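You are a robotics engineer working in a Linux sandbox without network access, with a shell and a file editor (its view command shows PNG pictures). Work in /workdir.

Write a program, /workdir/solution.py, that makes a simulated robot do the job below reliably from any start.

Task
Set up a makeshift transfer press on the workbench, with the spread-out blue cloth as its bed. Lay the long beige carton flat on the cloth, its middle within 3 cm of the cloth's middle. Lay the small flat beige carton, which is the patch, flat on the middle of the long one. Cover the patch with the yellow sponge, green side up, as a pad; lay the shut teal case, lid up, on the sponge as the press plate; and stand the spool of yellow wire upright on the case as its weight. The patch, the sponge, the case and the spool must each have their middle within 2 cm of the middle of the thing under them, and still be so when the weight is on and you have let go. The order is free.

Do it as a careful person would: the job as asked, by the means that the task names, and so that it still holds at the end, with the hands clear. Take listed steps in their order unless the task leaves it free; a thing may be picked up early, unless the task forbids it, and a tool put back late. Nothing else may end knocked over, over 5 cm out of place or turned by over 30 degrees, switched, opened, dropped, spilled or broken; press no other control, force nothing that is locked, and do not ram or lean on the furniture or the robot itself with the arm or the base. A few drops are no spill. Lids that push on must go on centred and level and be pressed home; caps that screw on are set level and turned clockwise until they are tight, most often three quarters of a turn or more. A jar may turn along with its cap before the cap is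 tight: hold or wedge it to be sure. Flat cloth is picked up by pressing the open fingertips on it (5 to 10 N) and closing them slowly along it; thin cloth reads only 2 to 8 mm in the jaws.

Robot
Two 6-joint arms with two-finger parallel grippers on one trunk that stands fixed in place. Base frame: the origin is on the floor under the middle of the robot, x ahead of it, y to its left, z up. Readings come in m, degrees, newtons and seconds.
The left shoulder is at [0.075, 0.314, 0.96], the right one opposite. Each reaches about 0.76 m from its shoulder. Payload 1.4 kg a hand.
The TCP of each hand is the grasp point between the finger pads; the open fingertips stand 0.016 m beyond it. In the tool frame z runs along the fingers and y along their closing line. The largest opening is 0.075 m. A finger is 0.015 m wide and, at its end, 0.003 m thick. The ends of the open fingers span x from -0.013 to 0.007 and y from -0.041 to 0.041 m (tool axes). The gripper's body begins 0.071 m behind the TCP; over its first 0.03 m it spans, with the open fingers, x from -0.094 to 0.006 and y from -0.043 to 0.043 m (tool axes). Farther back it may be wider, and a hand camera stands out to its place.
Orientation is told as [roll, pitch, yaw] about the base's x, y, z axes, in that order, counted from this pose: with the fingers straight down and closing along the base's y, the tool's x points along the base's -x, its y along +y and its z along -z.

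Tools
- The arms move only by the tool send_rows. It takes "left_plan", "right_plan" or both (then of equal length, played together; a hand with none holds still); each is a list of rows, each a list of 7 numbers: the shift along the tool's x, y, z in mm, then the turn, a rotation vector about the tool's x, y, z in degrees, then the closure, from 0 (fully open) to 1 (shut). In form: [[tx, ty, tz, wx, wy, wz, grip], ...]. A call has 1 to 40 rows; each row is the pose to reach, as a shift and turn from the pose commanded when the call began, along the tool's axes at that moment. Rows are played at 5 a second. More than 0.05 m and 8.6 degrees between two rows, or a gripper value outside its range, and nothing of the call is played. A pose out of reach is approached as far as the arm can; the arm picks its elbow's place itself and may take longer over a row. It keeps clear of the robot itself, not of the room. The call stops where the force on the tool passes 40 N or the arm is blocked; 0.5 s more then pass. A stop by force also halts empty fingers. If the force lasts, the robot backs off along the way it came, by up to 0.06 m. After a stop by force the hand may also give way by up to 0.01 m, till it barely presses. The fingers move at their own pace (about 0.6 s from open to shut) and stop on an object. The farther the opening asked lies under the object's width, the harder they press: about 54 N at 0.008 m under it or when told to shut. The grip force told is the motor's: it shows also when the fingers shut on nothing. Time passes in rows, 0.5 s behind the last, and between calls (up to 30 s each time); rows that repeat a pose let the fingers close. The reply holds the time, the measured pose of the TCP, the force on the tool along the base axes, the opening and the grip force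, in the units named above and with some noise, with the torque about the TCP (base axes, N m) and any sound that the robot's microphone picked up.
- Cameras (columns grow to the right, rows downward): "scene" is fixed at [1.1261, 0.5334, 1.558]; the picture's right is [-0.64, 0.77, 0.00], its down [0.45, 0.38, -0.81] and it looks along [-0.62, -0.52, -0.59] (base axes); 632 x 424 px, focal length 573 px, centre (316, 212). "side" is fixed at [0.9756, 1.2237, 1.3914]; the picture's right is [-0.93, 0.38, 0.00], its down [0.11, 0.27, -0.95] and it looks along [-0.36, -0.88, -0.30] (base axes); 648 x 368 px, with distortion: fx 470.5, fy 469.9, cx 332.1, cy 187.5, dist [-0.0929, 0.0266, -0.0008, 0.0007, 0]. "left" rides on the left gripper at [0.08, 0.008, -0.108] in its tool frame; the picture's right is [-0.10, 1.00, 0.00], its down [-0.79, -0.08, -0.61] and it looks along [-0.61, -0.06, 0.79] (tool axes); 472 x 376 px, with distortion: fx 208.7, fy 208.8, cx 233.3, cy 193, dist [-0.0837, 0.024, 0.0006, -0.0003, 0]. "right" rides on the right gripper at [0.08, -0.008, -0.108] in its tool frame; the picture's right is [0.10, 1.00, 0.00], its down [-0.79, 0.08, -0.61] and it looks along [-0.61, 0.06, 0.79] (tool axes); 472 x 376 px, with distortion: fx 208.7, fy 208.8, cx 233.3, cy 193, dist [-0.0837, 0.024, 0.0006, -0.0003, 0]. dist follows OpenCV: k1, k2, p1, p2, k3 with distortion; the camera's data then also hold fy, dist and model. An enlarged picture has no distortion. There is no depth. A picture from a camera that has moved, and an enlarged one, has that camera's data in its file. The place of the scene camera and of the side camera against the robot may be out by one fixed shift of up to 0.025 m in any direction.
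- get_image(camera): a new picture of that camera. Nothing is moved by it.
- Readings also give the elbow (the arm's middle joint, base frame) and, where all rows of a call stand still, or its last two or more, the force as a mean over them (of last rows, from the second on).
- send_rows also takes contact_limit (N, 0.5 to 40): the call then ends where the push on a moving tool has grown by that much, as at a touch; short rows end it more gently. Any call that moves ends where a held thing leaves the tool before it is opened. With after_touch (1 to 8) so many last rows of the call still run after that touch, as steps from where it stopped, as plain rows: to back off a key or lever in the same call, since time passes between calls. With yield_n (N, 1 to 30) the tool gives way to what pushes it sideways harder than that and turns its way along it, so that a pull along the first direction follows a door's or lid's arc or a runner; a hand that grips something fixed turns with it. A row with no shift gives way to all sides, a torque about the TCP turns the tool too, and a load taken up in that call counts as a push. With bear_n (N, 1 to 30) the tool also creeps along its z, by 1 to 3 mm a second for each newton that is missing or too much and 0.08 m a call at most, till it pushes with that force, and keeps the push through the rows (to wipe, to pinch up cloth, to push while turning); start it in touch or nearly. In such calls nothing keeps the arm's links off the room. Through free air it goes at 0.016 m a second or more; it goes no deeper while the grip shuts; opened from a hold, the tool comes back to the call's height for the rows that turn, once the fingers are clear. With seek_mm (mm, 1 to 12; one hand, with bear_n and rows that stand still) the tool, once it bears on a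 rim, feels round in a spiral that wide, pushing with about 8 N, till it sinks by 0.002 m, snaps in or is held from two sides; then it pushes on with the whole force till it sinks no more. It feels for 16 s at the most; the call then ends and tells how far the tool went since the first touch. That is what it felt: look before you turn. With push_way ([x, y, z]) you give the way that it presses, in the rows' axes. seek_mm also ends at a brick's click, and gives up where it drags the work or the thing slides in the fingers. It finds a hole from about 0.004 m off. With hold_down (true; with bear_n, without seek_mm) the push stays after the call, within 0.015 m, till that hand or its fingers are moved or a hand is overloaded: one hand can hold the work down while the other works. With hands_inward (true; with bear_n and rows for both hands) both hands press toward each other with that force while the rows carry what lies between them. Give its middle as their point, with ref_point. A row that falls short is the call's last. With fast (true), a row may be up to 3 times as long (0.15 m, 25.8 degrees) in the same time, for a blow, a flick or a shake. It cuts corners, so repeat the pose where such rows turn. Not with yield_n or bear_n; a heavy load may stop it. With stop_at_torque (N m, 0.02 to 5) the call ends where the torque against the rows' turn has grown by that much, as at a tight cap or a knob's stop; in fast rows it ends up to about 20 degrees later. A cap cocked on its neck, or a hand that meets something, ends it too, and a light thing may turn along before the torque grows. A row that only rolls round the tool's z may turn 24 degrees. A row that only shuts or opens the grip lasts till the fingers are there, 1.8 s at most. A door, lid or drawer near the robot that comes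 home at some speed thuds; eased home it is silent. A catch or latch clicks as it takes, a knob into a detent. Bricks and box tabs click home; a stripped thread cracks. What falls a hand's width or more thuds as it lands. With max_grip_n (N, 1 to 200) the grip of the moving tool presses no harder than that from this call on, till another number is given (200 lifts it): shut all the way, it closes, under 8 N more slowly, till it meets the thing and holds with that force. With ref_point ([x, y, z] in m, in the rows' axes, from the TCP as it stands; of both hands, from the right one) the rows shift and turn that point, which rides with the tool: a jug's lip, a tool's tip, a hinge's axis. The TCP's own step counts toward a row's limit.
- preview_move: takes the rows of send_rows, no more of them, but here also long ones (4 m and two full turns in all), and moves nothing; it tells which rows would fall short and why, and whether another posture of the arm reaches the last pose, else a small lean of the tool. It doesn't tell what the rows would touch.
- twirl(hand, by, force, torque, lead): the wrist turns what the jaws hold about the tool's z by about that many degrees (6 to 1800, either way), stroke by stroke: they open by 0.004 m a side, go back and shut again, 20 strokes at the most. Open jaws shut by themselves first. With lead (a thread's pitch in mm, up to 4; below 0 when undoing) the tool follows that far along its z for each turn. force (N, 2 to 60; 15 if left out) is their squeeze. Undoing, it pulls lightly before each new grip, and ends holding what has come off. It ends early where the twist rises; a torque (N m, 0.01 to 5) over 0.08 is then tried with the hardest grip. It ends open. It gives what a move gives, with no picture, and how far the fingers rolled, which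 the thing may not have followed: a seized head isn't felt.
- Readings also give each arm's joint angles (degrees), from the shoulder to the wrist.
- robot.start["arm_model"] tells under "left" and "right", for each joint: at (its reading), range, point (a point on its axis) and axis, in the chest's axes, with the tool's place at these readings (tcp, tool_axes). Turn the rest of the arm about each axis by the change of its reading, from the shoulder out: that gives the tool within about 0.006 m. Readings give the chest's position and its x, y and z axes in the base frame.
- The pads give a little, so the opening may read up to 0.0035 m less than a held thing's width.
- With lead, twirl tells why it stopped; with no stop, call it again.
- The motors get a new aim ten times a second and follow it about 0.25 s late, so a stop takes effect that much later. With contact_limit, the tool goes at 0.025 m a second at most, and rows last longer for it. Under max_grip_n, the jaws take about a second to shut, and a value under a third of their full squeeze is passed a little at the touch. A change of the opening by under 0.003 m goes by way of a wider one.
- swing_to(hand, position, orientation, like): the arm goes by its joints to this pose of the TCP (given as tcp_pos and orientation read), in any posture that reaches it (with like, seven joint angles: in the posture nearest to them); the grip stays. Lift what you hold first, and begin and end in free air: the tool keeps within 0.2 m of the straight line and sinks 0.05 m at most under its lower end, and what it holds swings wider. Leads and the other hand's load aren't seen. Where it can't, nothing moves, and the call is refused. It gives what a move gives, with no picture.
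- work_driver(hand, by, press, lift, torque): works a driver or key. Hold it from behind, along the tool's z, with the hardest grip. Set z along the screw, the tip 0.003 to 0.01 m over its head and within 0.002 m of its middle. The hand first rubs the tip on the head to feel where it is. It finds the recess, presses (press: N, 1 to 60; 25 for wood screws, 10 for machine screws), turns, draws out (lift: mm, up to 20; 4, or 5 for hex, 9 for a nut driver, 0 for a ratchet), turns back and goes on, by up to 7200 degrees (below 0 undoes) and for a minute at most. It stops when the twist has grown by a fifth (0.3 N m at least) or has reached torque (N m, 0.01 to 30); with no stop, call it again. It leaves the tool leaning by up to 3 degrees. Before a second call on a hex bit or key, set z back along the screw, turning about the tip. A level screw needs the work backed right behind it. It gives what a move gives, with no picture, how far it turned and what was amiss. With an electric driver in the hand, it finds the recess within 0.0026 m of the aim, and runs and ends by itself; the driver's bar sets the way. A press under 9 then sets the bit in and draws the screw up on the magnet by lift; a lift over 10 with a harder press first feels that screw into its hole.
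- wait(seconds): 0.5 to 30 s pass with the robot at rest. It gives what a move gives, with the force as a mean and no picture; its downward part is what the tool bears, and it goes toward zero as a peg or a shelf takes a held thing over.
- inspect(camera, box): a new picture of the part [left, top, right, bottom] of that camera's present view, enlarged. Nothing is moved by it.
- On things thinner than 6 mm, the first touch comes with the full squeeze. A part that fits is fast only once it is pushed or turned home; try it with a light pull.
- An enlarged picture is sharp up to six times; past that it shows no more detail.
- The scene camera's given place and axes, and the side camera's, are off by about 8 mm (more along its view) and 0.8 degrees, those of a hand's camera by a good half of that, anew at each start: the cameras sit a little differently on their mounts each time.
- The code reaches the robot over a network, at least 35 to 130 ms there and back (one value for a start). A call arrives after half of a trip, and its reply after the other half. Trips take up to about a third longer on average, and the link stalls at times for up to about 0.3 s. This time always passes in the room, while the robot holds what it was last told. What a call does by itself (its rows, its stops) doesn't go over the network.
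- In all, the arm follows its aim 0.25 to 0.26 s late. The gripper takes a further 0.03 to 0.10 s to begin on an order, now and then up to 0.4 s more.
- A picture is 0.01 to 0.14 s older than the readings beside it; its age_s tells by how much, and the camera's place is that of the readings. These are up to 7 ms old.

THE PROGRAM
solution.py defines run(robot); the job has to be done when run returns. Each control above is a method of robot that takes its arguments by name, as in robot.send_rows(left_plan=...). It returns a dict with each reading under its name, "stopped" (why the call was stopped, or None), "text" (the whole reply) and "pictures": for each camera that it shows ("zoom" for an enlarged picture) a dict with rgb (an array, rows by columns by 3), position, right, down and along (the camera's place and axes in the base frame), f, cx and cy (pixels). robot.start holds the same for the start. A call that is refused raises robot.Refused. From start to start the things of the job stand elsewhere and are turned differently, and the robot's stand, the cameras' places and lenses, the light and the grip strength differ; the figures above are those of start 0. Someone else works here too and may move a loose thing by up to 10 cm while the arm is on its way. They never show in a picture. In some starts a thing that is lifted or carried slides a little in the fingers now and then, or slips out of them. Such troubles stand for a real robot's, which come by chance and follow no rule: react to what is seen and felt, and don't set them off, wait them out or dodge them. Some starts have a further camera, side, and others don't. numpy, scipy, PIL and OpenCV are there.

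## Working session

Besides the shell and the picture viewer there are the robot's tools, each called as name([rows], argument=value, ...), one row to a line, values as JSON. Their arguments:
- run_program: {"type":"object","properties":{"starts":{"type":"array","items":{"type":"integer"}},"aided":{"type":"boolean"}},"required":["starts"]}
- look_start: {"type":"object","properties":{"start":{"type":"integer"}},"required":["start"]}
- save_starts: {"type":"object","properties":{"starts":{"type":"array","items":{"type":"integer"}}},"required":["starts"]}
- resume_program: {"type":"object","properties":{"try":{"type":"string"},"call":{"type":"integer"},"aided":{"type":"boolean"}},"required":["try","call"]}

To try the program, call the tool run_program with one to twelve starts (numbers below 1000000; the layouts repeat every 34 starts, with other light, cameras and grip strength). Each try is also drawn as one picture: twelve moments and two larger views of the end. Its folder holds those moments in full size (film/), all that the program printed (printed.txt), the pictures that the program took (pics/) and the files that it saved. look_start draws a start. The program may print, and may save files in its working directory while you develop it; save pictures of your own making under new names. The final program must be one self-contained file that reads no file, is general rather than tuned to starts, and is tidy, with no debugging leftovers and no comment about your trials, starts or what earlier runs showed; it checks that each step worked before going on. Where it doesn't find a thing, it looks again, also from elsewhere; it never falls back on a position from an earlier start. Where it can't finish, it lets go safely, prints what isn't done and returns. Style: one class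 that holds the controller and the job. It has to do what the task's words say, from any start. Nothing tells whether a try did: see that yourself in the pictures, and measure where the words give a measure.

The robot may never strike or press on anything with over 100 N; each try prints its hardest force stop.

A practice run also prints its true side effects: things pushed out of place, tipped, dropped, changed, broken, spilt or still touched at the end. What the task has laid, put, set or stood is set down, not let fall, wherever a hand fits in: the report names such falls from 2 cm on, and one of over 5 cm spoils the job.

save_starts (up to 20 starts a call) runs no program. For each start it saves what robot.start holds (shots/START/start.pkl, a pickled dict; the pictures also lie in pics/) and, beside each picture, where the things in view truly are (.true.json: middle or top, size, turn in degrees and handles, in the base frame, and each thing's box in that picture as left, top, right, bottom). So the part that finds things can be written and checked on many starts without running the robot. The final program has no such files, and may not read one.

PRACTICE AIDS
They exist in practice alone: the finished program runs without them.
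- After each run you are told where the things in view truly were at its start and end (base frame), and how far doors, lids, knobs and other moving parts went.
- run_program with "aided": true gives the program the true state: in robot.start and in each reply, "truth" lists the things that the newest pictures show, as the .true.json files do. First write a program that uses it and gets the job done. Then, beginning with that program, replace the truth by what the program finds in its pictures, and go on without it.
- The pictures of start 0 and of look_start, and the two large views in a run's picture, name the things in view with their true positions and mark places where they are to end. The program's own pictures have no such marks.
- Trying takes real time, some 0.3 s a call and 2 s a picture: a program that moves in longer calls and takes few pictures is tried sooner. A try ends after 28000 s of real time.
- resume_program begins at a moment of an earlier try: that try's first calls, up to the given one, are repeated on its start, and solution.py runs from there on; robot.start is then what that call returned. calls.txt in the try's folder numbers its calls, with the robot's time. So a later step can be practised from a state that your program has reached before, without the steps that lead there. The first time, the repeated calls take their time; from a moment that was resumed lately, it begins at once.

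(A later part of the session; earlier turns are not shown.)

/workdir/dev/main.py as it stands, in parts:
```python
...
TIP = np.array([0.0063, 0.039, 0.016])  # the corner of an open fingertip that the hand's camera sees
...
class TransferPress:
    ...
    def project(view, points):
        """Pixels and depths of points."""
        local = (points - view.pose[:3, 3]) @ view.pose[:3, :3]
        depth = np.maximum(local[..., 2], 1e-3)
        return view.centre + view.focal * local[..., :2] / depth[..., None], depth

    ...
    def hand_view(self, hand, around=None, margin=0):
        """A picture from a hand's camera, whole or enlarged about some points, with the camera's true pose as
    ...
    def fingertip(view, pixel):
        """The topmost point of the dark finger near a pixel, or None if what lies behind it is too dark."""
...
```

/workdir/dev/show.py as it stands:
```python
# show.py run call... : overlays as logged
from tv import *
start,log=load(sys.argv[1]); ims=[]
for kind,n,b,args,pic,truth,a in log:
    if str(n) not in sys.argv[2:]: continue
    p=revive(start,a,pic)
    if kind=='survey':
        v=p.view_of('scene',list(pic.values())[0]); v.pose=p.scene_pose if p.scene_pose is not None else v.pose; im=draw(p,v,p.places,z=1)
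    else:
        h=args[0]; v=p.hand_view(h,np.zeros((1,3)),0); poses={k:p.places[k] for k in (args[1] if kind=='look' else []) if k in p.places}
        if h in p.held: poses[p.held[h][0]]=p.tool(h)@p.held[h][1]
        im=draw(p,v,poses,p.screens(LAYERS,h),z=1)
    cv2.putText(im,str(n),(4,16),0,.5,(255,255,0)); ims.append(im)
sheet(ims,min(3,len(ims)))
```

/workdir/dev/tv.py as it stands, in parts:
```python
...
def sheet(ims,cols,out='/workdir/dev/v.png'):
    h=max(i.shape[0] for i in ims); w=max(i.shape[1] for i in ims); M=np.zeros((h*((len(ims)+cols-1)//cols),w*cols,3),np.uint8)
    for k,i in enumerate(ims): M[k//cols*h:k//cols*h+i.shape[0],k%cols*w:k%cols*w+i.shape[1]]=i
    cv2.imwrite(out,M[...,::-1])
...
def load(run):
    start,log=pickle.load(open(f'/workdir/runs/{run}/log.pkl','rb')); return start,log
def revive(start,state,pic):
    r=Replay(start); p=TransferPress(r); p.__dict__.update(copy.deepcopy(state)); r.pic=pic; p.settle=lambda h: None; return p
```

```bash
cd /workdir/runs; cat 017_start5/printed.txt | cut -c1-150 | head -40; grep -v "^\[[0-9]*\] \(glide\|travel\)" 017_start5/verbose.txt | cut -c1-200 | head -150
```

```text
Not done, since it took too many tries. Still to be laid: spool.
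[7] survey [561.6 -71.2] [0.574, -0.069, 0.903] []
[7]        spool [ 736.9 -335.   900. ] y49 t0.0 TRUE [ 750. -330.  920.] y187 t0
[7]        sponge [ 546.2 -347.6  900. ] y0 t0.0 TRUE [ 559. -344.  916.] y90 tNone
[7]        case [560.4 154.3 900. ] y-1 t0.0 TRUE [572. 155. 908.] y180 t0
[7]        patch [634.9 120.1 900. ] y178 t0.0 TRUE [646. 122. 906.] y0 t0
[7]        long carton [819.8 185.1 900. ] y-0 t0.0 TRUE [830. 187. 908.] y180 t0
[7] == move ['long carton', True] clock 9.6 real 12
[7] == slide ['long carton'] clock 9.6 real 12
[10] calib left [-6.5 -0.4  6.2] {'scene': array([ 0.1, -0.2,  5. ]), 'right': array([ 0.1, -0.3,  5.2]), 'left': array([ 0.2, -0.3,  5.2]), 'side': array([ 0.1, -0.2,  4.8])}
[11] grip left (1.0, 10) 0.0002 0.0
[14] look left True err [-15.7   0.3  -0.4] [ 0.5 -0.5 -1. ] {'long carton': 0.95}
[14]        long carton [819.8 185.1 900. ] y-1 t0.0 TRUE [830. 187. 908.] y180 t0
[17] look left True err [-14.8   0.3  -2.1] [ 0.4 -0.5 -1.1] {'long carton': 0.98}
[17]        long carton [819.8 185.1 900. ] y-1 t0.0 TRUE [830. 187. 908.] y180 t0
[22] grip left (0.0,) 0.0748 0.0
[24] survey [561.6 -71.2] [0.574, -0.069, 0.903] []
[24]        spool [ 737. -335.  900.] y46 t0.0 TRUE [ 750. -330.  920.] y187 t0
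[24]        sponge [ 546.1 -347.6  900. ] y0 t0.0 TRUE [ 559. -344.  916.] y90 tNone
[24]        case [560.2 154.4 900. ] y-0 t0.0 TRUE [572. 155. 908.] y180 t0
[24]        patch [634.9 120.1 900. ] y178 t0.0 TRUE [646. 122. 906.] y0 t0
[24]        long carton [751.2 182.3 900. ] y0 t0.0 TRUE [762. 184. 908.] y181 t0
[24] == move ['long carton', True] clock 55.8 real 55
[24] == move ['case', False] clock 55.8 real 56
[24] == pick ['case'] clock 55.8 real 56
[24] grip left (0.0, 10) 0.0748 0.0
[27] look left True err [-16.9   0.5   2.3] [ 0.4 -0.2 -1.1] {'case': 1.0}
[27]        case [560.2 154.4 900. ] y-1 t0.0 TRUE [572. 155. 908.] y180 t0
[30] look left True err [-16.9  -1.2   2.5] [ 0.5  0.1 -1.1] {'case': 1.0}
[30]        case [560.2 154.4 900. ] y-1 t0.0 TRUE [572. 155. 908.] y180 t0
[32] grip left (1.0, 25) 0.0496 22.3
[33] == put ['left', False] clock 72.2 real 74
[36] look left False err [-16.9  -1.2   2.5] [ 0.5  0.1 -1.1] {}
[36]        held case 1.0 [ 7.7 -0.2 17.5] [458.9  49.6 940.5] y-31 t0.6 TRUE [472.  54. 946.] y150 t1
[40] look left False err [-16.9  -1.2   2.5] [ 0.5  0.1 -1.1] {}
[40]        held case 0.98 [ 7.8 -0.2 17.4] [461.5  49.3 918.8] y-32 t0.1 TRUE [474.  52. 925.] y149 t0
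[43] grip left (0.0,) 0.0744 0.1
[46] look left True err [-19.5   1.5   0.6] [ 0.4 -0.1 -1.1] {'case': 1.0}
[46]        case [462.6  48.1 906. ] y-32 t0.0 TRUE [478.  49. 913.] y149 t0
[48] survey [558.8 -69.6] [0.573, -0.068, 0.903] []
[48]        spool [ 737. -335.  900.] y45 t0.0 TRUE [ 750. -330.  920.] y187 t0
[48]        sponge [ 546.1 -347.6  900. ] y0 t0.0 TRUE [ 559. -344.  916.] y90 tNone
[48]        patch [635.  120.2 900. ] y178 t0.0 TRUE [646. 122. 906.] y0 t0
[48]        long carton [751.2 182.3 900. ] y0 t0.0 TRUE [762. 184. 908.] y181 t0
[48]        case [466.5  47.9 906. ] y-31 t0.0 TRUE [478.  49. 913.] y149 t0
[48] == move ['long carton', True] clock 93.8 real 112
[48] == pick ['long carton'] clock 93.8 real 112
[48] grip left (0.0, 10) 0.0745 0.0
[51] look left True err [-8.2 -0.7 -6.6] [ 0.6 -0.9 -1.3] {'long carton': 0.93}
[51]        long carton [751.2 182.3 900. ] y-0 t0.0 TRUE [762. 184. 908.] y181 t0
[54] look left True err [-15.7   1.5  -0.5] [ 0.7  0.4 -1.4] {'long carton': 1.0}
[54]        long carton [751.2 182.3 900. ] y0 t0.0 TRUE [762. 184. 908.] y181 t0
[58] grip left (1.0, 30) 0.0488 28.1
[59] == put ['left', True] clock 113.1 real 126
[62] look left False err [-15.7   1.5  -0.5] [ 0.7  0.4 -1.4] {}
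[62]        held long carton 0.97 [-7.5  0.3 62.8] [551.2 -67.4 918.2] y-28 t12.0 TRUE [566. -69. 941.] y152 t1
[65] look left False err [-15.7   1.5  -0.5] [ 0.7  0.4 -1.4] {}
[65]        held long carton 0.79 [-7.6  0.3 62.7] [558.7 -68.  921.3] y-27 t4.7 TRUE [571. -68. 943.] y152 t7
[68] grip left (0.0,) 0.075 0.1
[71] look left True err [-14.2   4.3  -2.5] [ 0.4  0.5 -0.9] {'long carton': 1.0}
[71]        long carton [558.9 -69.5 906. ] y-29 t0.0 TRUE [570. -71. 913.] y152 t0
[74] survey [559.1 -69.8] [0.573, -0.068, 0.903] ['long carton']
[74]        spool [ 737.  -334.9  900. ] y45 t0.0 TRUE [ 750. -330.  920.] y187 t0
[74]        sponge [ 546.1 -347.6  900. ] y0 t0.0 TRUE [ 559. -344.  916.] y90 tNone
[74]        patch [635.  120.1 900. ] y178 t0.0 TRUE [646. 122. 906.] y0 t0
[74]        case [466.5  47.8 906. ] y-31 t0.0 TRUE [478.  49. 913.] y149 t0
[74]        long carton [557.9 -73.1 906. ] y-29 t0.0 TRUE [570. -71. 913.] y152 t0
[74] == move ['patch', True] clock 137.0 real 150
[74] == pick ['patch'] clock 137.0 real 150
[74] grip left (0.0, 10) 0.075 0.1
[77] look left True err [-17.3  -0.3   1.9] [ 0.5  0.5 -1. ] {'patch': 0.93}
[77]        patch [635.  120.1 900. ] y179 t0.0 TRUE [646. 122. 906.] y0 t0
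[82] look left True err [-18.1  -2.3   0.6] [ 0.7  0.3 -1.2] {'patch': 0.99}
[82]        patch [635.  120.1 900. ] y179 t0.0 TRUE [646. 122. 906.] y0 t0
[87] grip left (1.0, 15) 0.0322 13.3
[89] == put ['left', True] clock 165.2 real 198
[92] look left True err [-15.6  -2.7  -0.2] [ 0.1  0.7 -0.6] {'long carton': 0.97}
[92]        long carton [557.9 -73.1 906. ] y-26 t0.0 TRUE [571. -67. 913.] y155 t0
[92]        held patch 0.55 [20.9 -0.1 15.1] [568.2   6.9 943.2] y153 t19.8 TRUE [583.  12. 951.] y-26 t7
[96] look left True err [-15.2  -2.4  -2.6] [ 0.5  0.6 -1.3] {'long carton': 0.95}
[96]        long carton [557.9 -73.1 906. ] y-26 t0.0 TRUE [571. -67. 913.] y155 t0
[96]        held patch 0.54 [22.7  0.3 11.3] [553.7 -71.3 938.8] y153 t6.6 TRUE [570. -67. 948.] y-25 t18
[99] grip left (0.0,) 0.075 0.1
[102] look left True err [-15.9  -3.7  -2.8] [ 0.3  0.7 -0.9] {'long carton': 1.0, 'patch': 0.73}
[102]        long carton [557.8 -72.9 906. ] y-26 t0.0 TRUE [571. -67. 913.] y155 t0
[102]        patch [559.8 -74.7 922.8] y154 t0.1 TRUE [576. -69. 927.] y-27 t0
[105] survey [558.3 -62.8] [0.573, -0.06, 0.903] ['long carton', 'patch']
[105]        spool [ 737. -335.  900.] y44 t0.0 TRUE [ 750. -330.  920.] y187 t0
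[105]        sponge [ 546.1 -347.6  900. ] y0 t0.0 TRUE [ 559. -344.  916.] y90 tNone
[105]        case [467.4  48.3 906. ] y-30 t0.0 TRUE [478.  50. 913.] y150 t0
[105]        long carton [559.  -68.9 906. ] y-26 t0.0 TRUE [571. -67. 913.] y155 t0
[105]        patch [563.1 -74.1 921.9] y154 t0.6 TRUE [576. -69. 927.] y-27 t0
[105] == move ['sponge', True] clock 191.1 real 234
[105] == pick ['sponge'] clock 191.1 real 234
[112] calib right [-6.3  9.  14.8] {'scene': array([ 0.1, -0.2,  5. ]), 'right': array([ 0.1, -0.3,  5.2]), 'left': array([ 0.2, -0.3,  5.2]), 'side': array([ 0.1, -0.2,  4.8])}
[112] grip right (0.0, 10) 0.075 0.0
[115] look right True err [-33.6  -9.6   8.1] [-2.8  0.2  2.2] {'sponge': 0.99}
[115]        sponge [ 546.1 -347.6  900. ] y3 t0.0 TRUE [ 559. -344.  916.] y90 tNone
[118] look right True err [-34.4 -11.6   6.8] [-3.2 -0.   2.6] {'sponge': 0.99}
[118]        sponge [ 546.1 -347.6  900. ] y3 t0.0 TRUE [ 559. -344.  916.] y90 tNone
[120] grip right (1.0, 7) 0.0521 5.0
[121] == put ['right', True] clock 219.0 real 269
[124] look right True err [-25.6 -19.    4.1] [-3.9  0.5  3.3] {'long carton': 0.86, 'patch': 0.88}
[124]        long carton [558.7 -69.2 906. ] y-24 t0.0 TRUE [571. -67. 913.] y155 t0
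[124]        patch [565.  -72.6 921.8] y156 t1.2 TRUE [576. -69. 927.] y-27 t0
[124]        held sponge 0.97 [14.5  4.1 18.7] [ 586.8 -151.4  971.3] y24 t2.0 TRUE [ 594. -146.  987.] y90 tNone
[128] look right False err [-31.1 -17.4   4.8] [-3.4  0.1  2.8] {'long carton': 0.74, 'patch': 0.01}
[128]        long carton [559.  -69.2 906. ] y-23 t0.0 TRUE [571. -67. 913.] y155 t0
[128]        patch [565.  -72.6 921.8] y156 t1.2 TRUE [576. -69. 927.] y-27 t0
[128]        held sponge 0.95 [14.5  4.5 18.6] [557.7 -71.3 945.8] y24 t0.3 TRUE [571. -67. 961.] y90 tNone
[132] grip right (0.0,) 0.0751 0.1
[135] look right True err [-31.5 -16.4   5. ] [-3.4 -0.2  2.8] {'long carton': 0.94, 'patch': 0.0, 'sponge': 0.99}
[135]        long carton [559.3 -69.6 906. ] y-23 t0.0 TRUE [570. -67. 913.] y155 t0
[135]        patch [565.  -72.6 921.8] y156 t1.2 TRUE [576. -70. 927.] y-27 t0
[135]        sponge [564.7 -70.1 934.2] y22 t0.8 TRUE [576. -67. 949.] y90 tNone
[138] survey [558.5 -62.8] [0.573, -0.06, 0.903] ['long carton', 'patch', 'sponge']
[138]        spool [ 737. -335.  900.] y43 t0.0 TRUE [ 750. -330.  920.] y187 t0
[138]        case [467.4  48.3 906. ] y-30 t0.0 TRUE [478.  50. 913.] y150 t0
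[138]        long carton [558.8 -68.9 906. ] y-26 t0.0 TRUE [570. -67. 913.] y155 t0
[138]        patch [564.6 -72.  922. ] y154 t0.0 TRUE [576. -70. 927.] y-27 t0
[138]        sponge [565.1 -69.6 934.3] y19 t0.5 TRUE [576. -67. 949.] y90 tNone
[138] == move ['case', True] clock 244.2 real 323
[138] == pick ['case'] clock 244.2 real 323
[138] grip left (0.0, 10) 0.075 0.1
[141] look left True err [-16.4   2.6   0.9] [ 0.5 -0.1 -1.3] {'case': 1.0}
[141]        case [467.4  48.3 906. ] y-30 t0.0 TRUE [478.  50. 913.] y150 t0
[144] look left True err [-16.1   2.8   0.7] [ 0.6  0.1 -1.4] {'case': 1.0}
[144]        case [467.4  48.3 906. ] y-30 t0.0 TRUE [478.  50. 913.] y150 t0
[146] grip left (1.0, 25) 0.0495 22.4
[147] == put ['left', True] clock 260.5 real 343
[150] look left True err [-16.7   0.2  -0.3] [ 0.5  0.3 -1.3] {'long carton': 0.67, 'patch': 0.21, 'sponge': 0.99}
[150]        long carton [558.9 -68.9 906. ] y-26 t0.0 TRUE [570. -67. 913.] y155 t0
[150]        patch [564.6 -72.  922. ] y154 t0.0 TRUE [576. -70. 927.] y-27 t0
[150]        sponge [564.4 -69.2 933.8] y19 t0.8 TRUE [576. -67. 949.] y90 tNone
[150]        held case 1.0 [12.6 -0.3 16.5] [ 585.2    2.1 1006.3] y-36 t1.0 TRUE [ 595.    4. 1013.] y144 t0
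[154] look left True err [-15.7   1.6  -1.9] [ 0.5  0.4 -1.2] {'long carton': 0.72, 'patch': 0.07, 'sponge': 0.87}
[154]        long carton [558.8 -69.  906. ] y-26 t0.0 TRUE [570. -67. 913.] y155 t0
[154]        patch [564.6 -72.  922. ] y154 t0.0 TRUE [576. -70. 927.] y-27 t0
[154]        sponge [564.5 -69.5 933.9] y19 t0.9 TRUE [576. -67. 949.] y90 tNone
[154]        held case 1.0 [12.8 -0.2 16. ] [565.3 -69.3 979.7] y-36 t0.3 TRUE [577. -67. 986.] y144 t1
[159] grip left (0.0,) 0.0746 0.1
[162] look left True err [-16.1  -1.   -1.4] [ 0.4  0.7 -1. ] {'long carton': 0.18, 'patch': 0.0, 'sponge': 0.96, 'case': 1.0}
[162]        long carton [558.8 -69.  906. ] y-26 t0.0 TRUE [570. -67. 913.] y155 t0
[162]        patch [564.6 -72.  922. ] y154 t0.0 TRUE [576. -69. 927.] y-27 t0
[162]        sponge [564.6 -69.2 934.4] y19 t0.3 TRUE [576. -67. 949.] y90 tNone
[162]        case [565.5 -74.  965.6] y-37 t0.4 TRUE [576. -71. 973.] y144 t0
[165] survey [558.3 -62.7] [0.573, -0.06, 0.903] ['long carton', 'patch', 'sponge', 'case']
[165]        spool [ 737. -335.  900.] y43 t0.0 TRUE [ 750. -330.  920.] y187 t0
[165]        long carton [558.7 -68.8 906. ] y-26 t0.0 TRUE [570. -67. 913.] y155 t0
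[165]        patch [564.5 -71.9 922. ] y154 t0.0 TRUE [576. -69. 927.] y-27 t0
[165]        sponge [564.8 -69.5 934.1] y20 t0.5 TRUE [576. -67. 949.] y90 tNone
```

View /workdir/runs/017_start5/film.png

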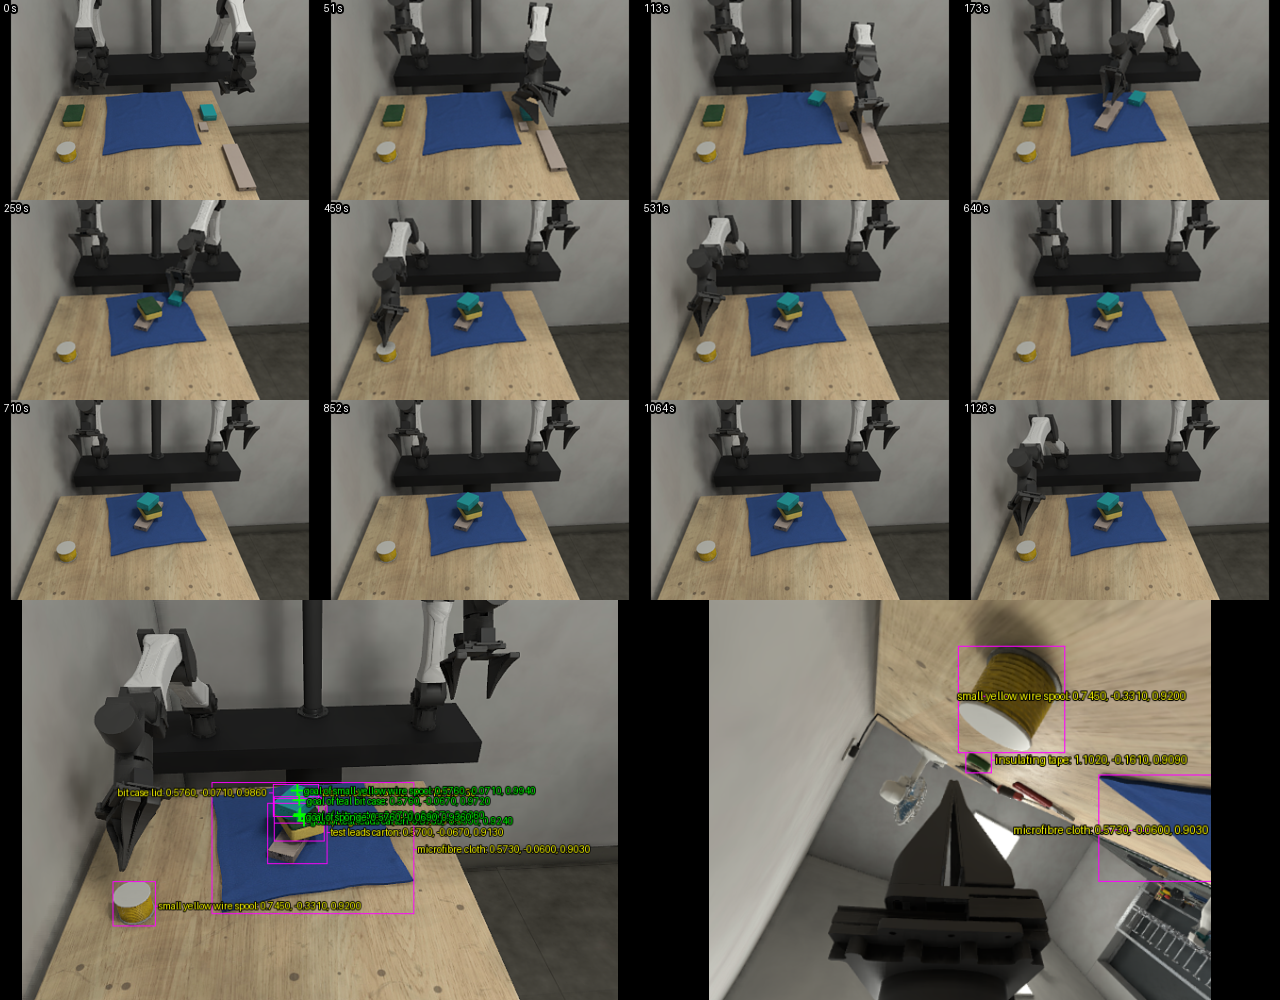

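```bash
cd /workdir/runs; awk -F'[][]' '$2>=165 && $2<=215' 017_start5/verbose.txt | grep -v "long carton\|patch\|sponge\|case" | cut -c1-200 | head -70; awk -F'[][]' '$2>=56 && $2<=71' 017_start5/verbose.txt | cut -c1-200;  awk -F'[][]' '$2>=77 && $2<=102' 017_start5/verbose.txt | cut -c1-200
```

```text
[165]        spool [ 737. -335.  900.] y43 t0.0 TRUE [ 750. -330.  920.] y187 t0
[165] == move ['spool', True] clock 286.9 real 382
[165] == slide ['spool'] clock 286.9 real 382
[166] grip right (1.0, 10) 0.0001 0.0
[167] travel right [ 690.7 -335.6 1033.4] y-128 t62.0 miss [1.3 3.1 3. ] calls 1 slack 25 F [-8.7, -0.2, -2.1] gap 0.0001
[169] look right True err [-34.2 -15.4  -0.7] [-3.2 -1.3  3.6] {'spool': 0.92}
[169]        spool [ 737. -335.  900.] y47 t0.0 TRUE [ 750. -330.  920.] y187 t0
[170] glide right [ 718.7 -336.2  970. ] y-124 t62.0 miss [2.  0.6 2.8] calls 1 slack 16 F [7.3, 0.9, 1.9] gap 0.0001
[172] look right True err [-33.2 -15.1  -0.5] [-3.1 -1.1  3.3] {'spool': 0.94}
[172]        spool [ 737. -335.  900.] y51 t0.0 TRUE [ 750. -330.  920.] y187 t0
[173] glide right [ 726.1 -336.2  956.4] y-121 t62.0 miss [-0.6 -0.  -0.5] calls 1 slack 15 F [-14.4, 0.6, -1.0] gap 0.0001
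[175] glide right [ 708.5 -356.2 1006. ] y-119 t63.2 miss [ -3.6  -0.1 -11.3] calls 1 slack 19 F [-6.1, 0.2, -3.5] gap 0.0001
[176] grip right (0.0,) 0.0747 0.1
[177] travel right [ 340.  -300.1 1080. ] y180 t28.0 miss [-1.7 -1.7 -0.4] calls 1 slack 31 F [1.9, 0.2, 0.6] gap 0.0747
[179]        spool [ 736.6 -335.   900. ] y47 t0.0 TRUE [ 750. -330.  920.] y186 t0
[179] == move ['spool', True] clock 320.6 real 415
[179] == slide ['spool'] clock 320.6 real 415
[180] grip right (1.0, 10) 0.0 0.0
[181] travel right [ 690.4 -338.4 1033.4] y-124 t62.0 miss [ 1.6 -1.6  5.3] calls 1 slack 20 F [-6.5, 0.1, -0.3] gap 0.0
[183] look right True err [-33.9 -16.   -0.4] [-3.  -1.5  3.4] {'spool': 0.92}
[183]        spool [ 736.6 -335.   900. ] y48 t0.0 TRUE [ 750. -330.  920.] y186 t0
[184] glide right [ 718.3 -336.5  970. ] y-123 t62.0 miss [ 1.  -0.4  0.2] calls 1 slack 16 F [-8.4, 0.6, -1.4] gap 0.0
[186] look right True err [-33.  -18.2  -0.2] [-3.1 -1.3  3.4] {'spool': 0.93}
[186]        spool [ 736.6 -335.   900. ] y57 t0.0 TRUE [ 750. -330.  920.] y186 t0
[187] glide right [ 725.7 -336.3  956.4] y-120 t62.0 miss [ 0.7  2.3 -0.1] calls 1 slack 15 F [-3.5, 1.0, 0.8] gap 0.0
[189] glide right [ 707.9 -356.1 1006.8] y-119 t62.9 miss [-3.5 -0.1 -8.5] calls 1 slack 18 F [-6.4, -0.1, -1.8] gap 0.0
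[190] grip right (0.0,) 0.0749 0.0
[191] travel right [ 340.  -300.1 1080. ] y180 t28.0 miss [ 1.1 -1.6 -2.3] calls 1 slack 30 F [3.5, 0.0, 1.1] gap 0.0749
[193]        spool [ 736.4 -335.2  900. ] y46 t0.0 TRUE [ 749. -330.  920.] y186 t0
[193] == move ['spool', True] clock 354.4 real 445
[193] == slide ['spool'] clock 354.4 real 445
[194] grip right (1.0, 10) 0.0001 43.9
[195] travel right [ 690.2 -337.7 1033.4] y-125 t62.0 miss [1.6 0.5 3. ] calls 1 slack 19 F [-7.8, 0.3, -1.9] gap 0.0001
[197] look right True err [-34.3 -15.7  -0.5] [-3.  -1.5  3.5] {'spool': 0.91}
[197]        spool [ 736.4 -335.2  900. ] y48 t0.0 TRUE [ 749. -330.  920.] y186 t0
[200] glide right [ 718.2 -336.8  970. ] y-123 t62.0 miss [-1.1 -0.1 -3.6] calls 3 slack 16 F [7.0, 0.5, 0.0] gap 0.0001
[202] look right True err [-32.9 -15.9  -0.5] [-3.2 -1.2  3.5] {'spool': 0.9}
[202]        spool [ 736.4 -335.2  900. ] y57 t0.0 TRUE [ 749. -330.  920.] y186 t0
[204] glide right [ 725.5 -336.5  956.4] y-120 t62.0 miss [ 1.2 -0.3 -0.3] calls 2 slack 16 F [-4.9, 1.2, 0.5] gap 0.0001
[206] glide right [ 708.6 -355.1 1006.2] y-119 t63.2 miss [-3.6 -0.7 -8.8] calls 1 slack 19 F [-6.6, 1.8, -2.6] gap 0.0001
[207] grip right (0.0,) 0.0751 0.0
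[208] travel right [ 340.  -300.1 1080. ] y180 t28.0 miss [ 0.3 -1.1 -3.1] calls 1 slack 30 F [2.6, -0.6, 0.3] gap 0.0751
[210]        spool [ 736.3 -335.2  900. ] y46 t0.0 TRUE [ 749. -330.  920.] y186 t0
[210] == move ['spool', True] clock 392.1 real 474
[210] == slide ['spool'] clock 392.1 real 474
[211] grip right (1.0, 10) 0.0 43.4
[212] travel right [ 690.1 -337.7 1033.4] y-125 t62.0 miss [ 4.2 -0.5  7. ] calls 1 slack 20 F [-10.5, -0.3, -2.7] gap 0.0
[214] look right True err [-34.1 -15.9  -0.2] [-3.  -1.5  3.5] {'spool': 0.91}
[214]        spool [ 736.3 -335.2  900. ] y49 t0.0 TRUE [ 749. -330.  920.] y186 t0
[57] glide left [694.7 182.2 918.4] y-180 t52.0 miss [-0.4 -0.5 -2.1] calls 3 slack 14 F [9.0, -2.4, 1.8] gap 0.0745
[58] grip left (1.0, 30) 0.0488 28.1
[59] glide left [691.6 184.9 951.8] y-180 t51.3 miss [-3.8  0.8 -7.7] calls 1 slack 4 F [-0.8, -0.1, -0.7] gap 0.0488
[59] == put ['left', True] clock 113.1 real 126
[60] travel left [508.  -44.2 957.2] y153 t52.1 miss [-5.1  0.8 -6.1] calls 1 slack 79 F [2.1, -2.4, 1.1] gap 0.0488
[62] look left False err [-15.7   1.5  -0.5] [ 0.7  0.4 -1.4] {}
[62]        held long carton 0.97 [-7.5  0.3 62.8] [551.2 -67.4 918.2] y-28 t12.0 TRUE [566. -69. 941.] y152 t1
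[63] glide left [506.8 -43.8 951.1] y154 t59.7 miss [ 0.5  1.3 -3.1] calls 1 slack 112 F [7.7, -6.0, -0.8] gap 0.0488
[65] look left False err [-15.7   1.5  -0.5] [ 0.7  0.4 -1.4] {}
[65]        held long carton 0.79 [-7.6  0.3 62.7] [558.7 -68.  921.3] y-27 t4.7 TRUE [571. -68. 943.] y152 t7
[66] glide left [506.9 -44.  944.1] y153 t59.6 miss [-0.7 -0.4  0.7] calls 1 slack 114 F [1.7, 0.1, 1.1] gap 0.0488
[67] glide left [506.9 -44.  933.1] y153 t59.6 miss [-0.1  0.2  6.4] calls 1 slack 118 F [-0.1, -1.1, 1.5] gap 0.0488
[68] grip left (0.0,) 0.075 0.1
[69] glide left [ 484.8  -33.4 1001.8] y154 t60.9 miss [ 3.9 -2.2  2.5] calls 1 slack 116 F [-0.4, 1.0, -2.6] gap 0.075
[71] look left True err [-14.2   4.3  -2.5] [ 0.4  0.5 -0.9] {'long carton': 1.0}
[71]        long carton [558.9 -69.5 906. ] y-29 t0.0 TRUE [570. -71. 913.] y152 t0
[77] look left True err [-17.3  -0.3   1.9] [ 0.5  0.5 -1. ] {'patch': 0.93}
[77]        patch [635.  120.1 900. ] y179 t0.0 TRUE [646. 122. 906.] y0 t0
[79] glide left [619.9 120.3 942. ] y179 t49.0 miss [ 0.8 -0.   0.9] calls 2 slack 46 F [-13.0, 4.8, -2.4] gap 0.075
[82] look left True err [-18.1  -2.3   0.6] [ 0.7  0.3 -1.2] {'patch': 0.99}
[82]        patch [635.  120.1 900. ] y179 t0.0 TRUE [646. 122. 906.] y0 t0
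[86] glide left [628.9 120.2 918.3] y179 t49.0 miss [ 1.1 -0.1  1.9] calls 4 slack 45 F [-7.5, 1.9, 0.9] gap 0.075
[87] grip left (1.0, 15) 0.0322 13.3
[89] glide left [630.2 119.3 955.3] y180 t49.2 miss [ 0.9 -1.4  0.3] calls 2 slack 31 F [-9.2, 3.7, -3.5] gap 0.0298
[89] == put ['left', True] clock 165.2 real 198
[90] travel left [570.6   4.5 977.1] y153 t49.3 miss [-2.6  1.3 -7.7] calls 1 slack 39 F [-0.6, 0.8, -2.4] gap 0.0298
[92] look left True err [-15.6  -2.7  -0.2] [ 0.1  0.7 -0.6] {'long carton': 0.97}
[92]        long carton [557.9 -73.1 906. ] y-26 t0.0 TRUE [571. -67. 913.] y155 t0
[92]        held patch 0.55 [20.9 -0.1 15.1] [568.2   6.9 943.2] y153 t19.8 TRUE [583.  12. 951.] y-26 t7
[93] travel left [554.2 -71.  978.9] y153 t63.7 miss [ 2. -1.  4.] calls 1 slack 71 F [1.8, 0.9, -0.1] gap 0.0298
[94] glide left [554.2 -71.  962.9] y153 t63.7 miss [-1.  -0.3  3.7] calls 1 slack 77 F [1.0, 0.1, 1.5] gap 0.0298
[96] look left True err [-15.2  -2.4  -2.6] [ 0.5  0.6 -1.3] {'long carton': 0.95}
[96]        long carton [557.9 -73.1 906. ] y-26 t0.0 TRUE [571. -67. 913.] y155 t0
[96]        held patch 0.54 [22.7  0.3 11.3] [553.7 -71.3 938.8] y153 t6.6 TRUE [570. -67. 948.] y-25 t18
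[97] glide left [556.6 -72.7 955.8] y153 t66.7 miss [0.2 0.2 1.1] calls 1 slack 85 F [0.3, 0.0, 1.5] gap 0.0298
[98] glide left [556.6 -72.7 944.8] y153 t66.7 miss [ 0.7 -0.2  6. ] calls 1 slack 88 F [2.7, -2.2, 3.6] gap 0.0297
[99] grip left (0.0,) 0.075 0.1
[100] glide left [ 532.3  -59.7 1011.6] y153 t67.2 miss [  1.2  -0.3 -13.6] calls 1 slack 91 F [3.2, -1.4, -0.7] gap 0.075
[102] look left True err [-15.9  -3.7  -2.8] [ 0.3  0.7 -0.9] {'long carton': 1.0, 'patch': 0.73}
[102]        long carton [557.8 -72.9 906. ] y-26 t0.0 TRUE [571. -67. 913.] y155 t0
[102]        patch [559.8 -74.7 922.8] y154 t0.1 TRUE [576. -69. 927.] y-27 t0
```

```bash
cd /workdir/dev; python show.py 017_start5 54 62 65 82 92 96 2>&1 | tail -3; cat tv.py
```

```text
import pickle,sys,glob,time,copy,numpy as np
np.set_printoptions(precision=2,suppress=True,linewidth=200)
from main import *
TN={LONG:'test leads carton',PATCH:'bits carton',SPONGE:'sponge',CASE:'teal bit case',SPOOL:'small yellow wire spool'}
def true_poses(truth):
    T={t['name']:t for t in truth}; B={}
    for k,n in TN.items():
        if n not in T: continue
        t=T[n]; c=np.array(t['centre'],float)
        if k==SPONGE:
            C=np.array(t['corners']); e=max((C[1]-C[0],C[2]-C[1]),key=lambda e:np.hypot(*e[:2])); yaw=heading(e); c[2]-=.016
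        else: yaw=t['yaw']+90; c[2]=t['foot_top_z'][0]
        B[k]=frame(c,turn('z',yaw))
    return B
def draw(p,view,poses,screens=(),z=2):
    im=cv2.resize(view.rgb.astype(np.uint8),None,fx=z,fy=z,interpolation=cv2.INTER_CUBIC)
    for n,T in poses.items():
        oth=[(q,poses[o]) for o in poses if o!=n for q in PARTS[o]]
        for e in p.edges(view,n,T,[*screens,*oth]):
            nr,off,st=p.find_edges(view,e,.001); px=p.project(view,e.points)[0]
            for a,s,o in zip(px,st,off): cv2.circle(im,tuple(int(round(((v+.5)*z-.5)*8)) for v in a),10,(0,255,0) if s>.25 else (255,0,0),-1,cv2.LINE_AA,3)
    return im
def sheet(ims,cols,out='/workdir/dev/v.png'):
    h=max(i.shape[0] for i in ims); w=max(i.shape[1] for i in ims); M=np.zeros((h*((len(ims)+cols-1)//cols),w*cols,3),np.uint8)
    for k,i in enumerate(ims): M[k//cols*h:k//cols*h+i.shape[0],k%cols*w:k%cols*w+i.shape[1]]=i
    cv2.imwrite(out,M[...,::-1])
class Replay:
    class Refused(Exception): pass
    def __init__(s,start): s.start=start; s.pic=None
    def get_image(s,**k): return {'pictures':s.pic}
    inspect=get_image
def load(run):
    start,log=pickle.load(open(f'/workdir/runs/{run}/log.pkl','rb')); return start,log
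def revive(start,state,pic):
    r=Replay(start); p=TransferPress(r); p.__dict__.update(copy.deepcopy(state)); r.pic=pic; p.settle=lambda h: None; return p
```

View /workdir/dev/v.png

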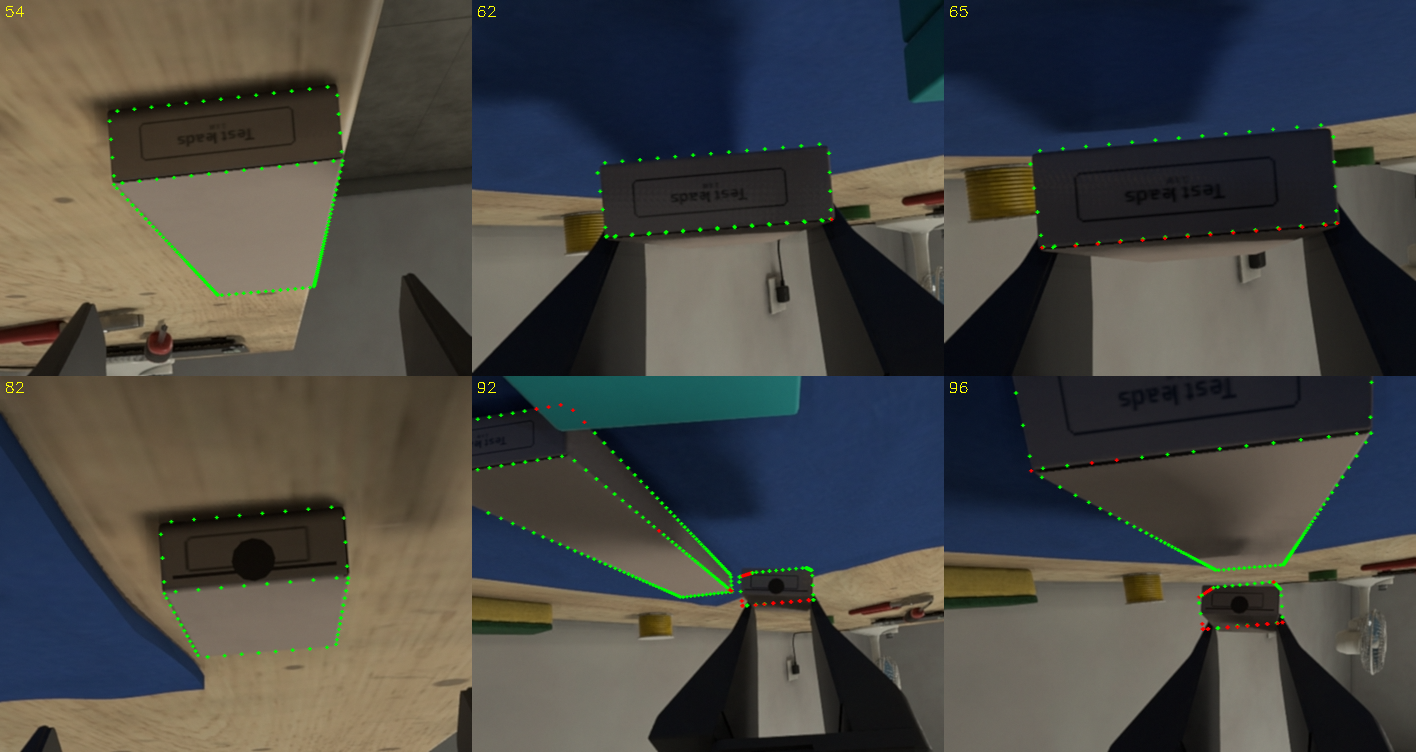

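```bash
cd /workdir/runs; for r in 017_start1 017_start4; do echo $r; grep "held\|RAISED\|!!\|== \|grip .*(1" $r/verbose.txt | grep -v "== move" | cut -c1-190; done
```

```text
017_start1
[7] == pick ['long carton'] clock 10.0 real 12
[21] grip left (1.0, 30) 0.0494 26.0
[24] == put ['left', True] clock 46.0 real 67
[27]        held long carton 1.0 [-8.3 -0.7 64.9] [461.  -47.2 912.9] y-41 t12.6 TRUE [466. -60. 942.] y141 t3
[30]        held long carton 1.0 [-8.3 -0.9 64.8] [472.  -55.6 925.2] y-41 t4.4 TRUE [473. -65. 954.] y140 t11
[42] == pick ['patch'] clock 71.4 real 104
[51] grip left (1.0, 15) 0.0294 11.9
[52] == put ['left', True] clock 90.0 real 119
[55]        held patch 0.68 [ 9.  -0.1 17.2] [521.9   2.6 956.4] y-40 t2.0 TRUE [521.  -8. 962.] y-40 t1
[59]        held patch 0.79 [10.8 -0.2 15.3] [468.2 -57.3 936.8] y-41 t2.2 TRUE [470. -69. 942.] y-40 t1
[69] == slide ['sponge'] clock 115.7 real 145
[76] grip right (1.0, 10) 0.0001 0.1
[89] == pick ['sponge'] clock 153.8 real 184
[97] grip right (1.0, 7) 0.0536 4.5
[98] == put ['right', True] clock 168.1 real 203
[101]        held sponge 0.99 [ 9.3  0.  24.9] [ 507.2 -123.   972.9] y31 t2.2 TRUE [ 511. -132.  987.] y90 tNone
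[105]        held sponge 0.96 [ 9.3  0.  24.9] [475.2 -54.9 947.7] y31 t1.0 TRUE [476. -66. 964.] y90 tNone
[115] == pick ['case'] clock 192.4 real 251
[124] grip left (1.0, 25) 0.0498 22.8
[125] == put ['left', True] clock 208.7 real 267
[128]        held case 0.97 [11.9 -0.3 17.4] [518.2   8.4 999.7] y-41 t5.7 TRUE [ 518.   -5. 1010.] y140 t1
[132]        held case 1.0 [11.7 -0.3 17.1] [466.1 -60.4 981.6] y-41 t1.0 TRUE [468. -72. 990.] y139 t6
[142] == pick ['spool'] clock 234.2 real 306
[150] grip right (1.0, 35) 0.0548 33.5
[152] == put ['right', True] clock 253.0 real 322
[156]        held spool 0.63 [17.6  0.3 25.9] [ 480.7 -135.9 1024.1] y80 t0.7 TRUE [ 484. -147. 1045.] y57 t1
[160]        held spool 0.68 [17.6  0.3 25.7] [ 476.3  -57.5 1006.4] y80 t0.5 TRUE [ 477.  -69. 1027.] y57 t1
017_start4
[7] == pick ['long carton'] clock 10.4 real 12
[18] grip left (1.0, 30) 0.049 29.0
[20] == put ['left', True] clock 39.4 real 40
[23]        held long carton 0.89 [12.8 -0.3 13.9] [526.9 -74.  943.3] y142 t0.9 TRUE [524. -66. 949.] y140 t4
[26]        held long carton 0.83 [12.8 -0.2 13.9] [532.2 -77.6 919. ] y141 t0.3 TRUE [528. -71. 925.] y139 t4
[35] == pick ['patch'] clock 65.9 real 84
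[56] grip right (1.0, 15) 0.0001 45.2
[56] pick RAISED Setback('the fingers did not get a good hold of the patch')
[56] move RAISED Setback('the fingers did not get a good hold of the patch')
[61] == pick ['patch'] clock 108.3 real 127
[67] pick RAISED Setback('the patch is not where it was')
[67] move RAISED Setback('the patch is not where it was')
[71] == pick ['patch'] clock 126.1 real 140
[79] grip left (1.0, 15) 0.0412 13.6
[80] == put ['left', True] clock 142.9 real 153
[83]        held patch 0.98 [11.6 -0.4 18.7] [582.3 -11.1 958.9] y52 t2.9 TRUE [581.  -6. 962.] y230 t2
[87]        held patch 0.96 [10.8 -0.4 19.8] [552.3 -96.3 932.9] y52 t1.2 TRUE [545. -85. 938.] y230 t1
[99] == pick ['sponge'] clock 174.6 real 185
[107] grip right (1.0, 7) 0.0559 4.2
[108] == put ['right', True] clock 193.6 real 208
[111]        held sponge 0.9 [12.3 -0.2 18.1] [ 549.2 -169.2  965.6] y24 t1.5 TRUE [ 549. -157.  982.] y90 tNone
[115]        held sponge 0.93 [12.  -0.1 18.5] [552.8 -86.4 947.8] y24 t0.7 TRUE [548. -75. 964.] y90 tNone
[125] == pick ['case'] clock 219.1 real 260
[134] grip right (1.0, 25) 0.0496 23.3
[135] == put ['right', True] clock 237.3 real 276
[138]        held case 1.0 [ 9.8  0.3 16.4] [ 516.3  -10.2 1008. ] y24 t1.0 TRUE [ 508.   -3. 1016.] y207 t0
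[142]        held case 0.51 [ 9.9  0.3 16.3] [544.9 -90.1 981.2] y24 t1.4 TRUE [540. -80. 988.] y206 t1
[152] == slide ['spool'] clock 262.2 real 317
[153] grip right (1.0, 10) 0.0 0.0
[167] == pick ['spool'] clock 301.7 real 348
[175] grip right (1.0, 35) 0.0552 34.8
[176] == put ['right', True] clock 319.4 real 364
[177]    !! send_rows stopped in row 14 (right hand): the held thing left the tool; the commanded pose is now the measured one ['clock: 322.6', "right joints allow a turn about the tool's z 
[178] travel RAISED Setback('stopped in row 14 (right hand): the held thing left the tool; the commanded pose is now the measured one')
[178] put RAISED Setback('stopped in row 14 (right hand): the held thing left the tool; the commanded pose is now the measured one')
[178] move RAISED Setback('stopped in row 14 (right hand): the held thing left the tool; the commanded pose is now the measured one')
[182] == pick ['spool'] clock 329.3 real 378
[191] grip right (1.0, 35) 0.0552 34.1
[192] == put ['right', True] clock 347.4 real 398
[195]        held spool 0.57 [18.2  0.3 21.1] [ 562.8 -168.5 1027.3] y53 t5.1 TRUE [ 558. -161. 1046.] y263 t6
[199]        held spool 0.51 [17.5  0.1 20.5] [ 546.4  -88.8 1003.1] y54 t1.9 TRUE [ 541.  -79. 1023.] y264 t2
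```

```bash
cd /workdir/dev; python show.py 017_start5 10 112 118 124 172 186 2>&1 | tail -3; grep -h "calib" ../runs/01[3-7]*/verbose.txt | cut -c1-50; ls ../runs/017_start5/film; grep -n "" ../runs/017_start5/calls.txt | sed -n 172,177p | cut -c1-300
```

```text
[9] calib left [-0.6 -0.9  3.1] {'scene': array([ 
[10] calib left [ 3.6 -4.3 -3.7] {'scene': array([
[131] calib right [0.6 2.9 7.8] {'scene': array([ 
[10] calib left [-3.  -0.8  1. ] {'scene': array([
[85] calib right [ 1.   3.4 10.5] {'scene': array(
[10] calib left [-6.5 -0.4  6.2] {'scene': array([
[65] calib right [ 3.4  3.5 -0.5] {'scene': array(
[10] calib right [0.7 2.9 7.8] {'scene': array([ 0
[10] calib left [ 3.6 -4.3 -3.7] {'scene': array([
[75] calib right [0.6 2.9 7.7] {'scene': array([ 0
[10] calib left [-3.  -0.8  0.9] {'scene': array([
[47] calib right [ 1.1  3.4 10.5] {'scene': array(
[10] calib left [-6.5 -0.4  6.2] {'scene': array([
[112] calib right [-6.3  9.  14.8] {'scene': array
00_0s.png
01_51s.png
02_113s.png
03_173s.png
04_259s.png
05_459s.png
06_531s.png
07_640s.png
08_710s.png
09_852s.png
10_1064s.png
11_1126s.png
172:172 303.6 s inspect
173:173 305.5 s send_rows
174:174 312.0 s send_rows
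175:175 314.0 s send_rows
176:176 315.6 s send_rows
177:177 320.6 s send_rows
```

View /workdir/dev/v.png

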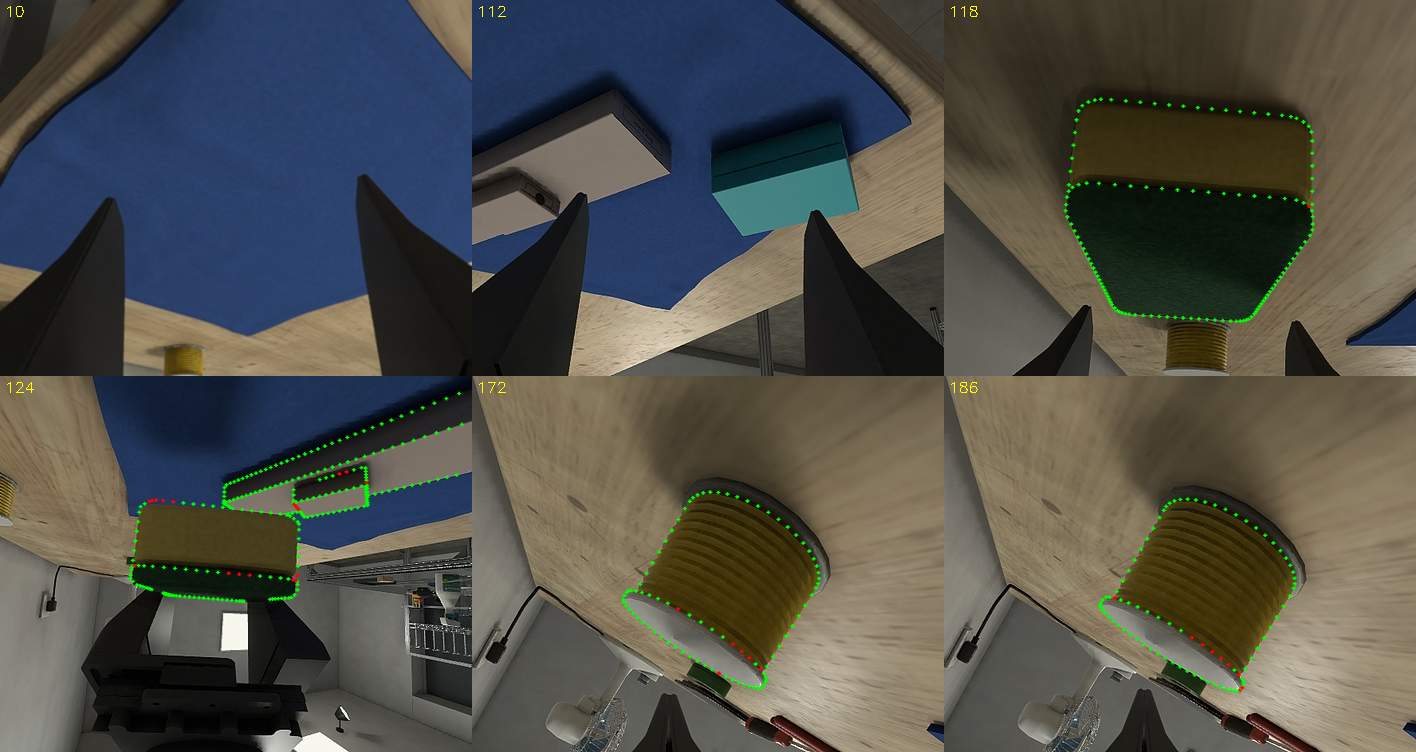

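```bash
cd /workdir/dev; cat > t10.py <<'E'
from tv import *
ims=[]
for run in sys.argv[1:]:
  start,log=load(run)
  for kind,n,b,args,pic,truth,a in log:
    if kind!='calib': continue
    p=revive(start,a,pic); h=args[0]; e=p.mount_errors.pop(h)
    tips=np.array([TIP*[1,s,1] for s in (-1,1)])
    v=p.hand_view(h,np.zeros((1,3)),0); v.pose=v.mount
    im=v.rgb.astype(np.uint8).copy()
    for px in p.project(v,tips)[0]:
        f=p.fingertip(v,px); cv2.circle(im,tuple(px.astype(int).tolist()),2,(255,255,0),-1)
        hf=int(.1*v.focal); cv2.rectangle(im,tuple((px-hf).astype(int).tolist()),tuple((px+hf).astype(int).tolist()),(255,255,0))
        if f is not None: cv2.circle(im,tuple(f.astype(int).tolist()),2,(255,0,0),-1)
    print(run,h,e*1000,v.focal); ims.append(im)
sheet(ims,3)
E
python t10.py 017_start5 017_start4 017_start1
```

```text
017_start5 left [-6.52 -0.43  6.18] 441.0
017_start5 right [-6.28  8.99 14.84] 443.0
017_start4 left [-3.   -0.81  0.92] 443.1
017_start4 right [ 1.07  3.35 10.47] 444.9
017_start1 left [ 3.61 -4.31 -3.72] 443.1
017_start1 right [0.64 2.93 7.74] 442.8
```

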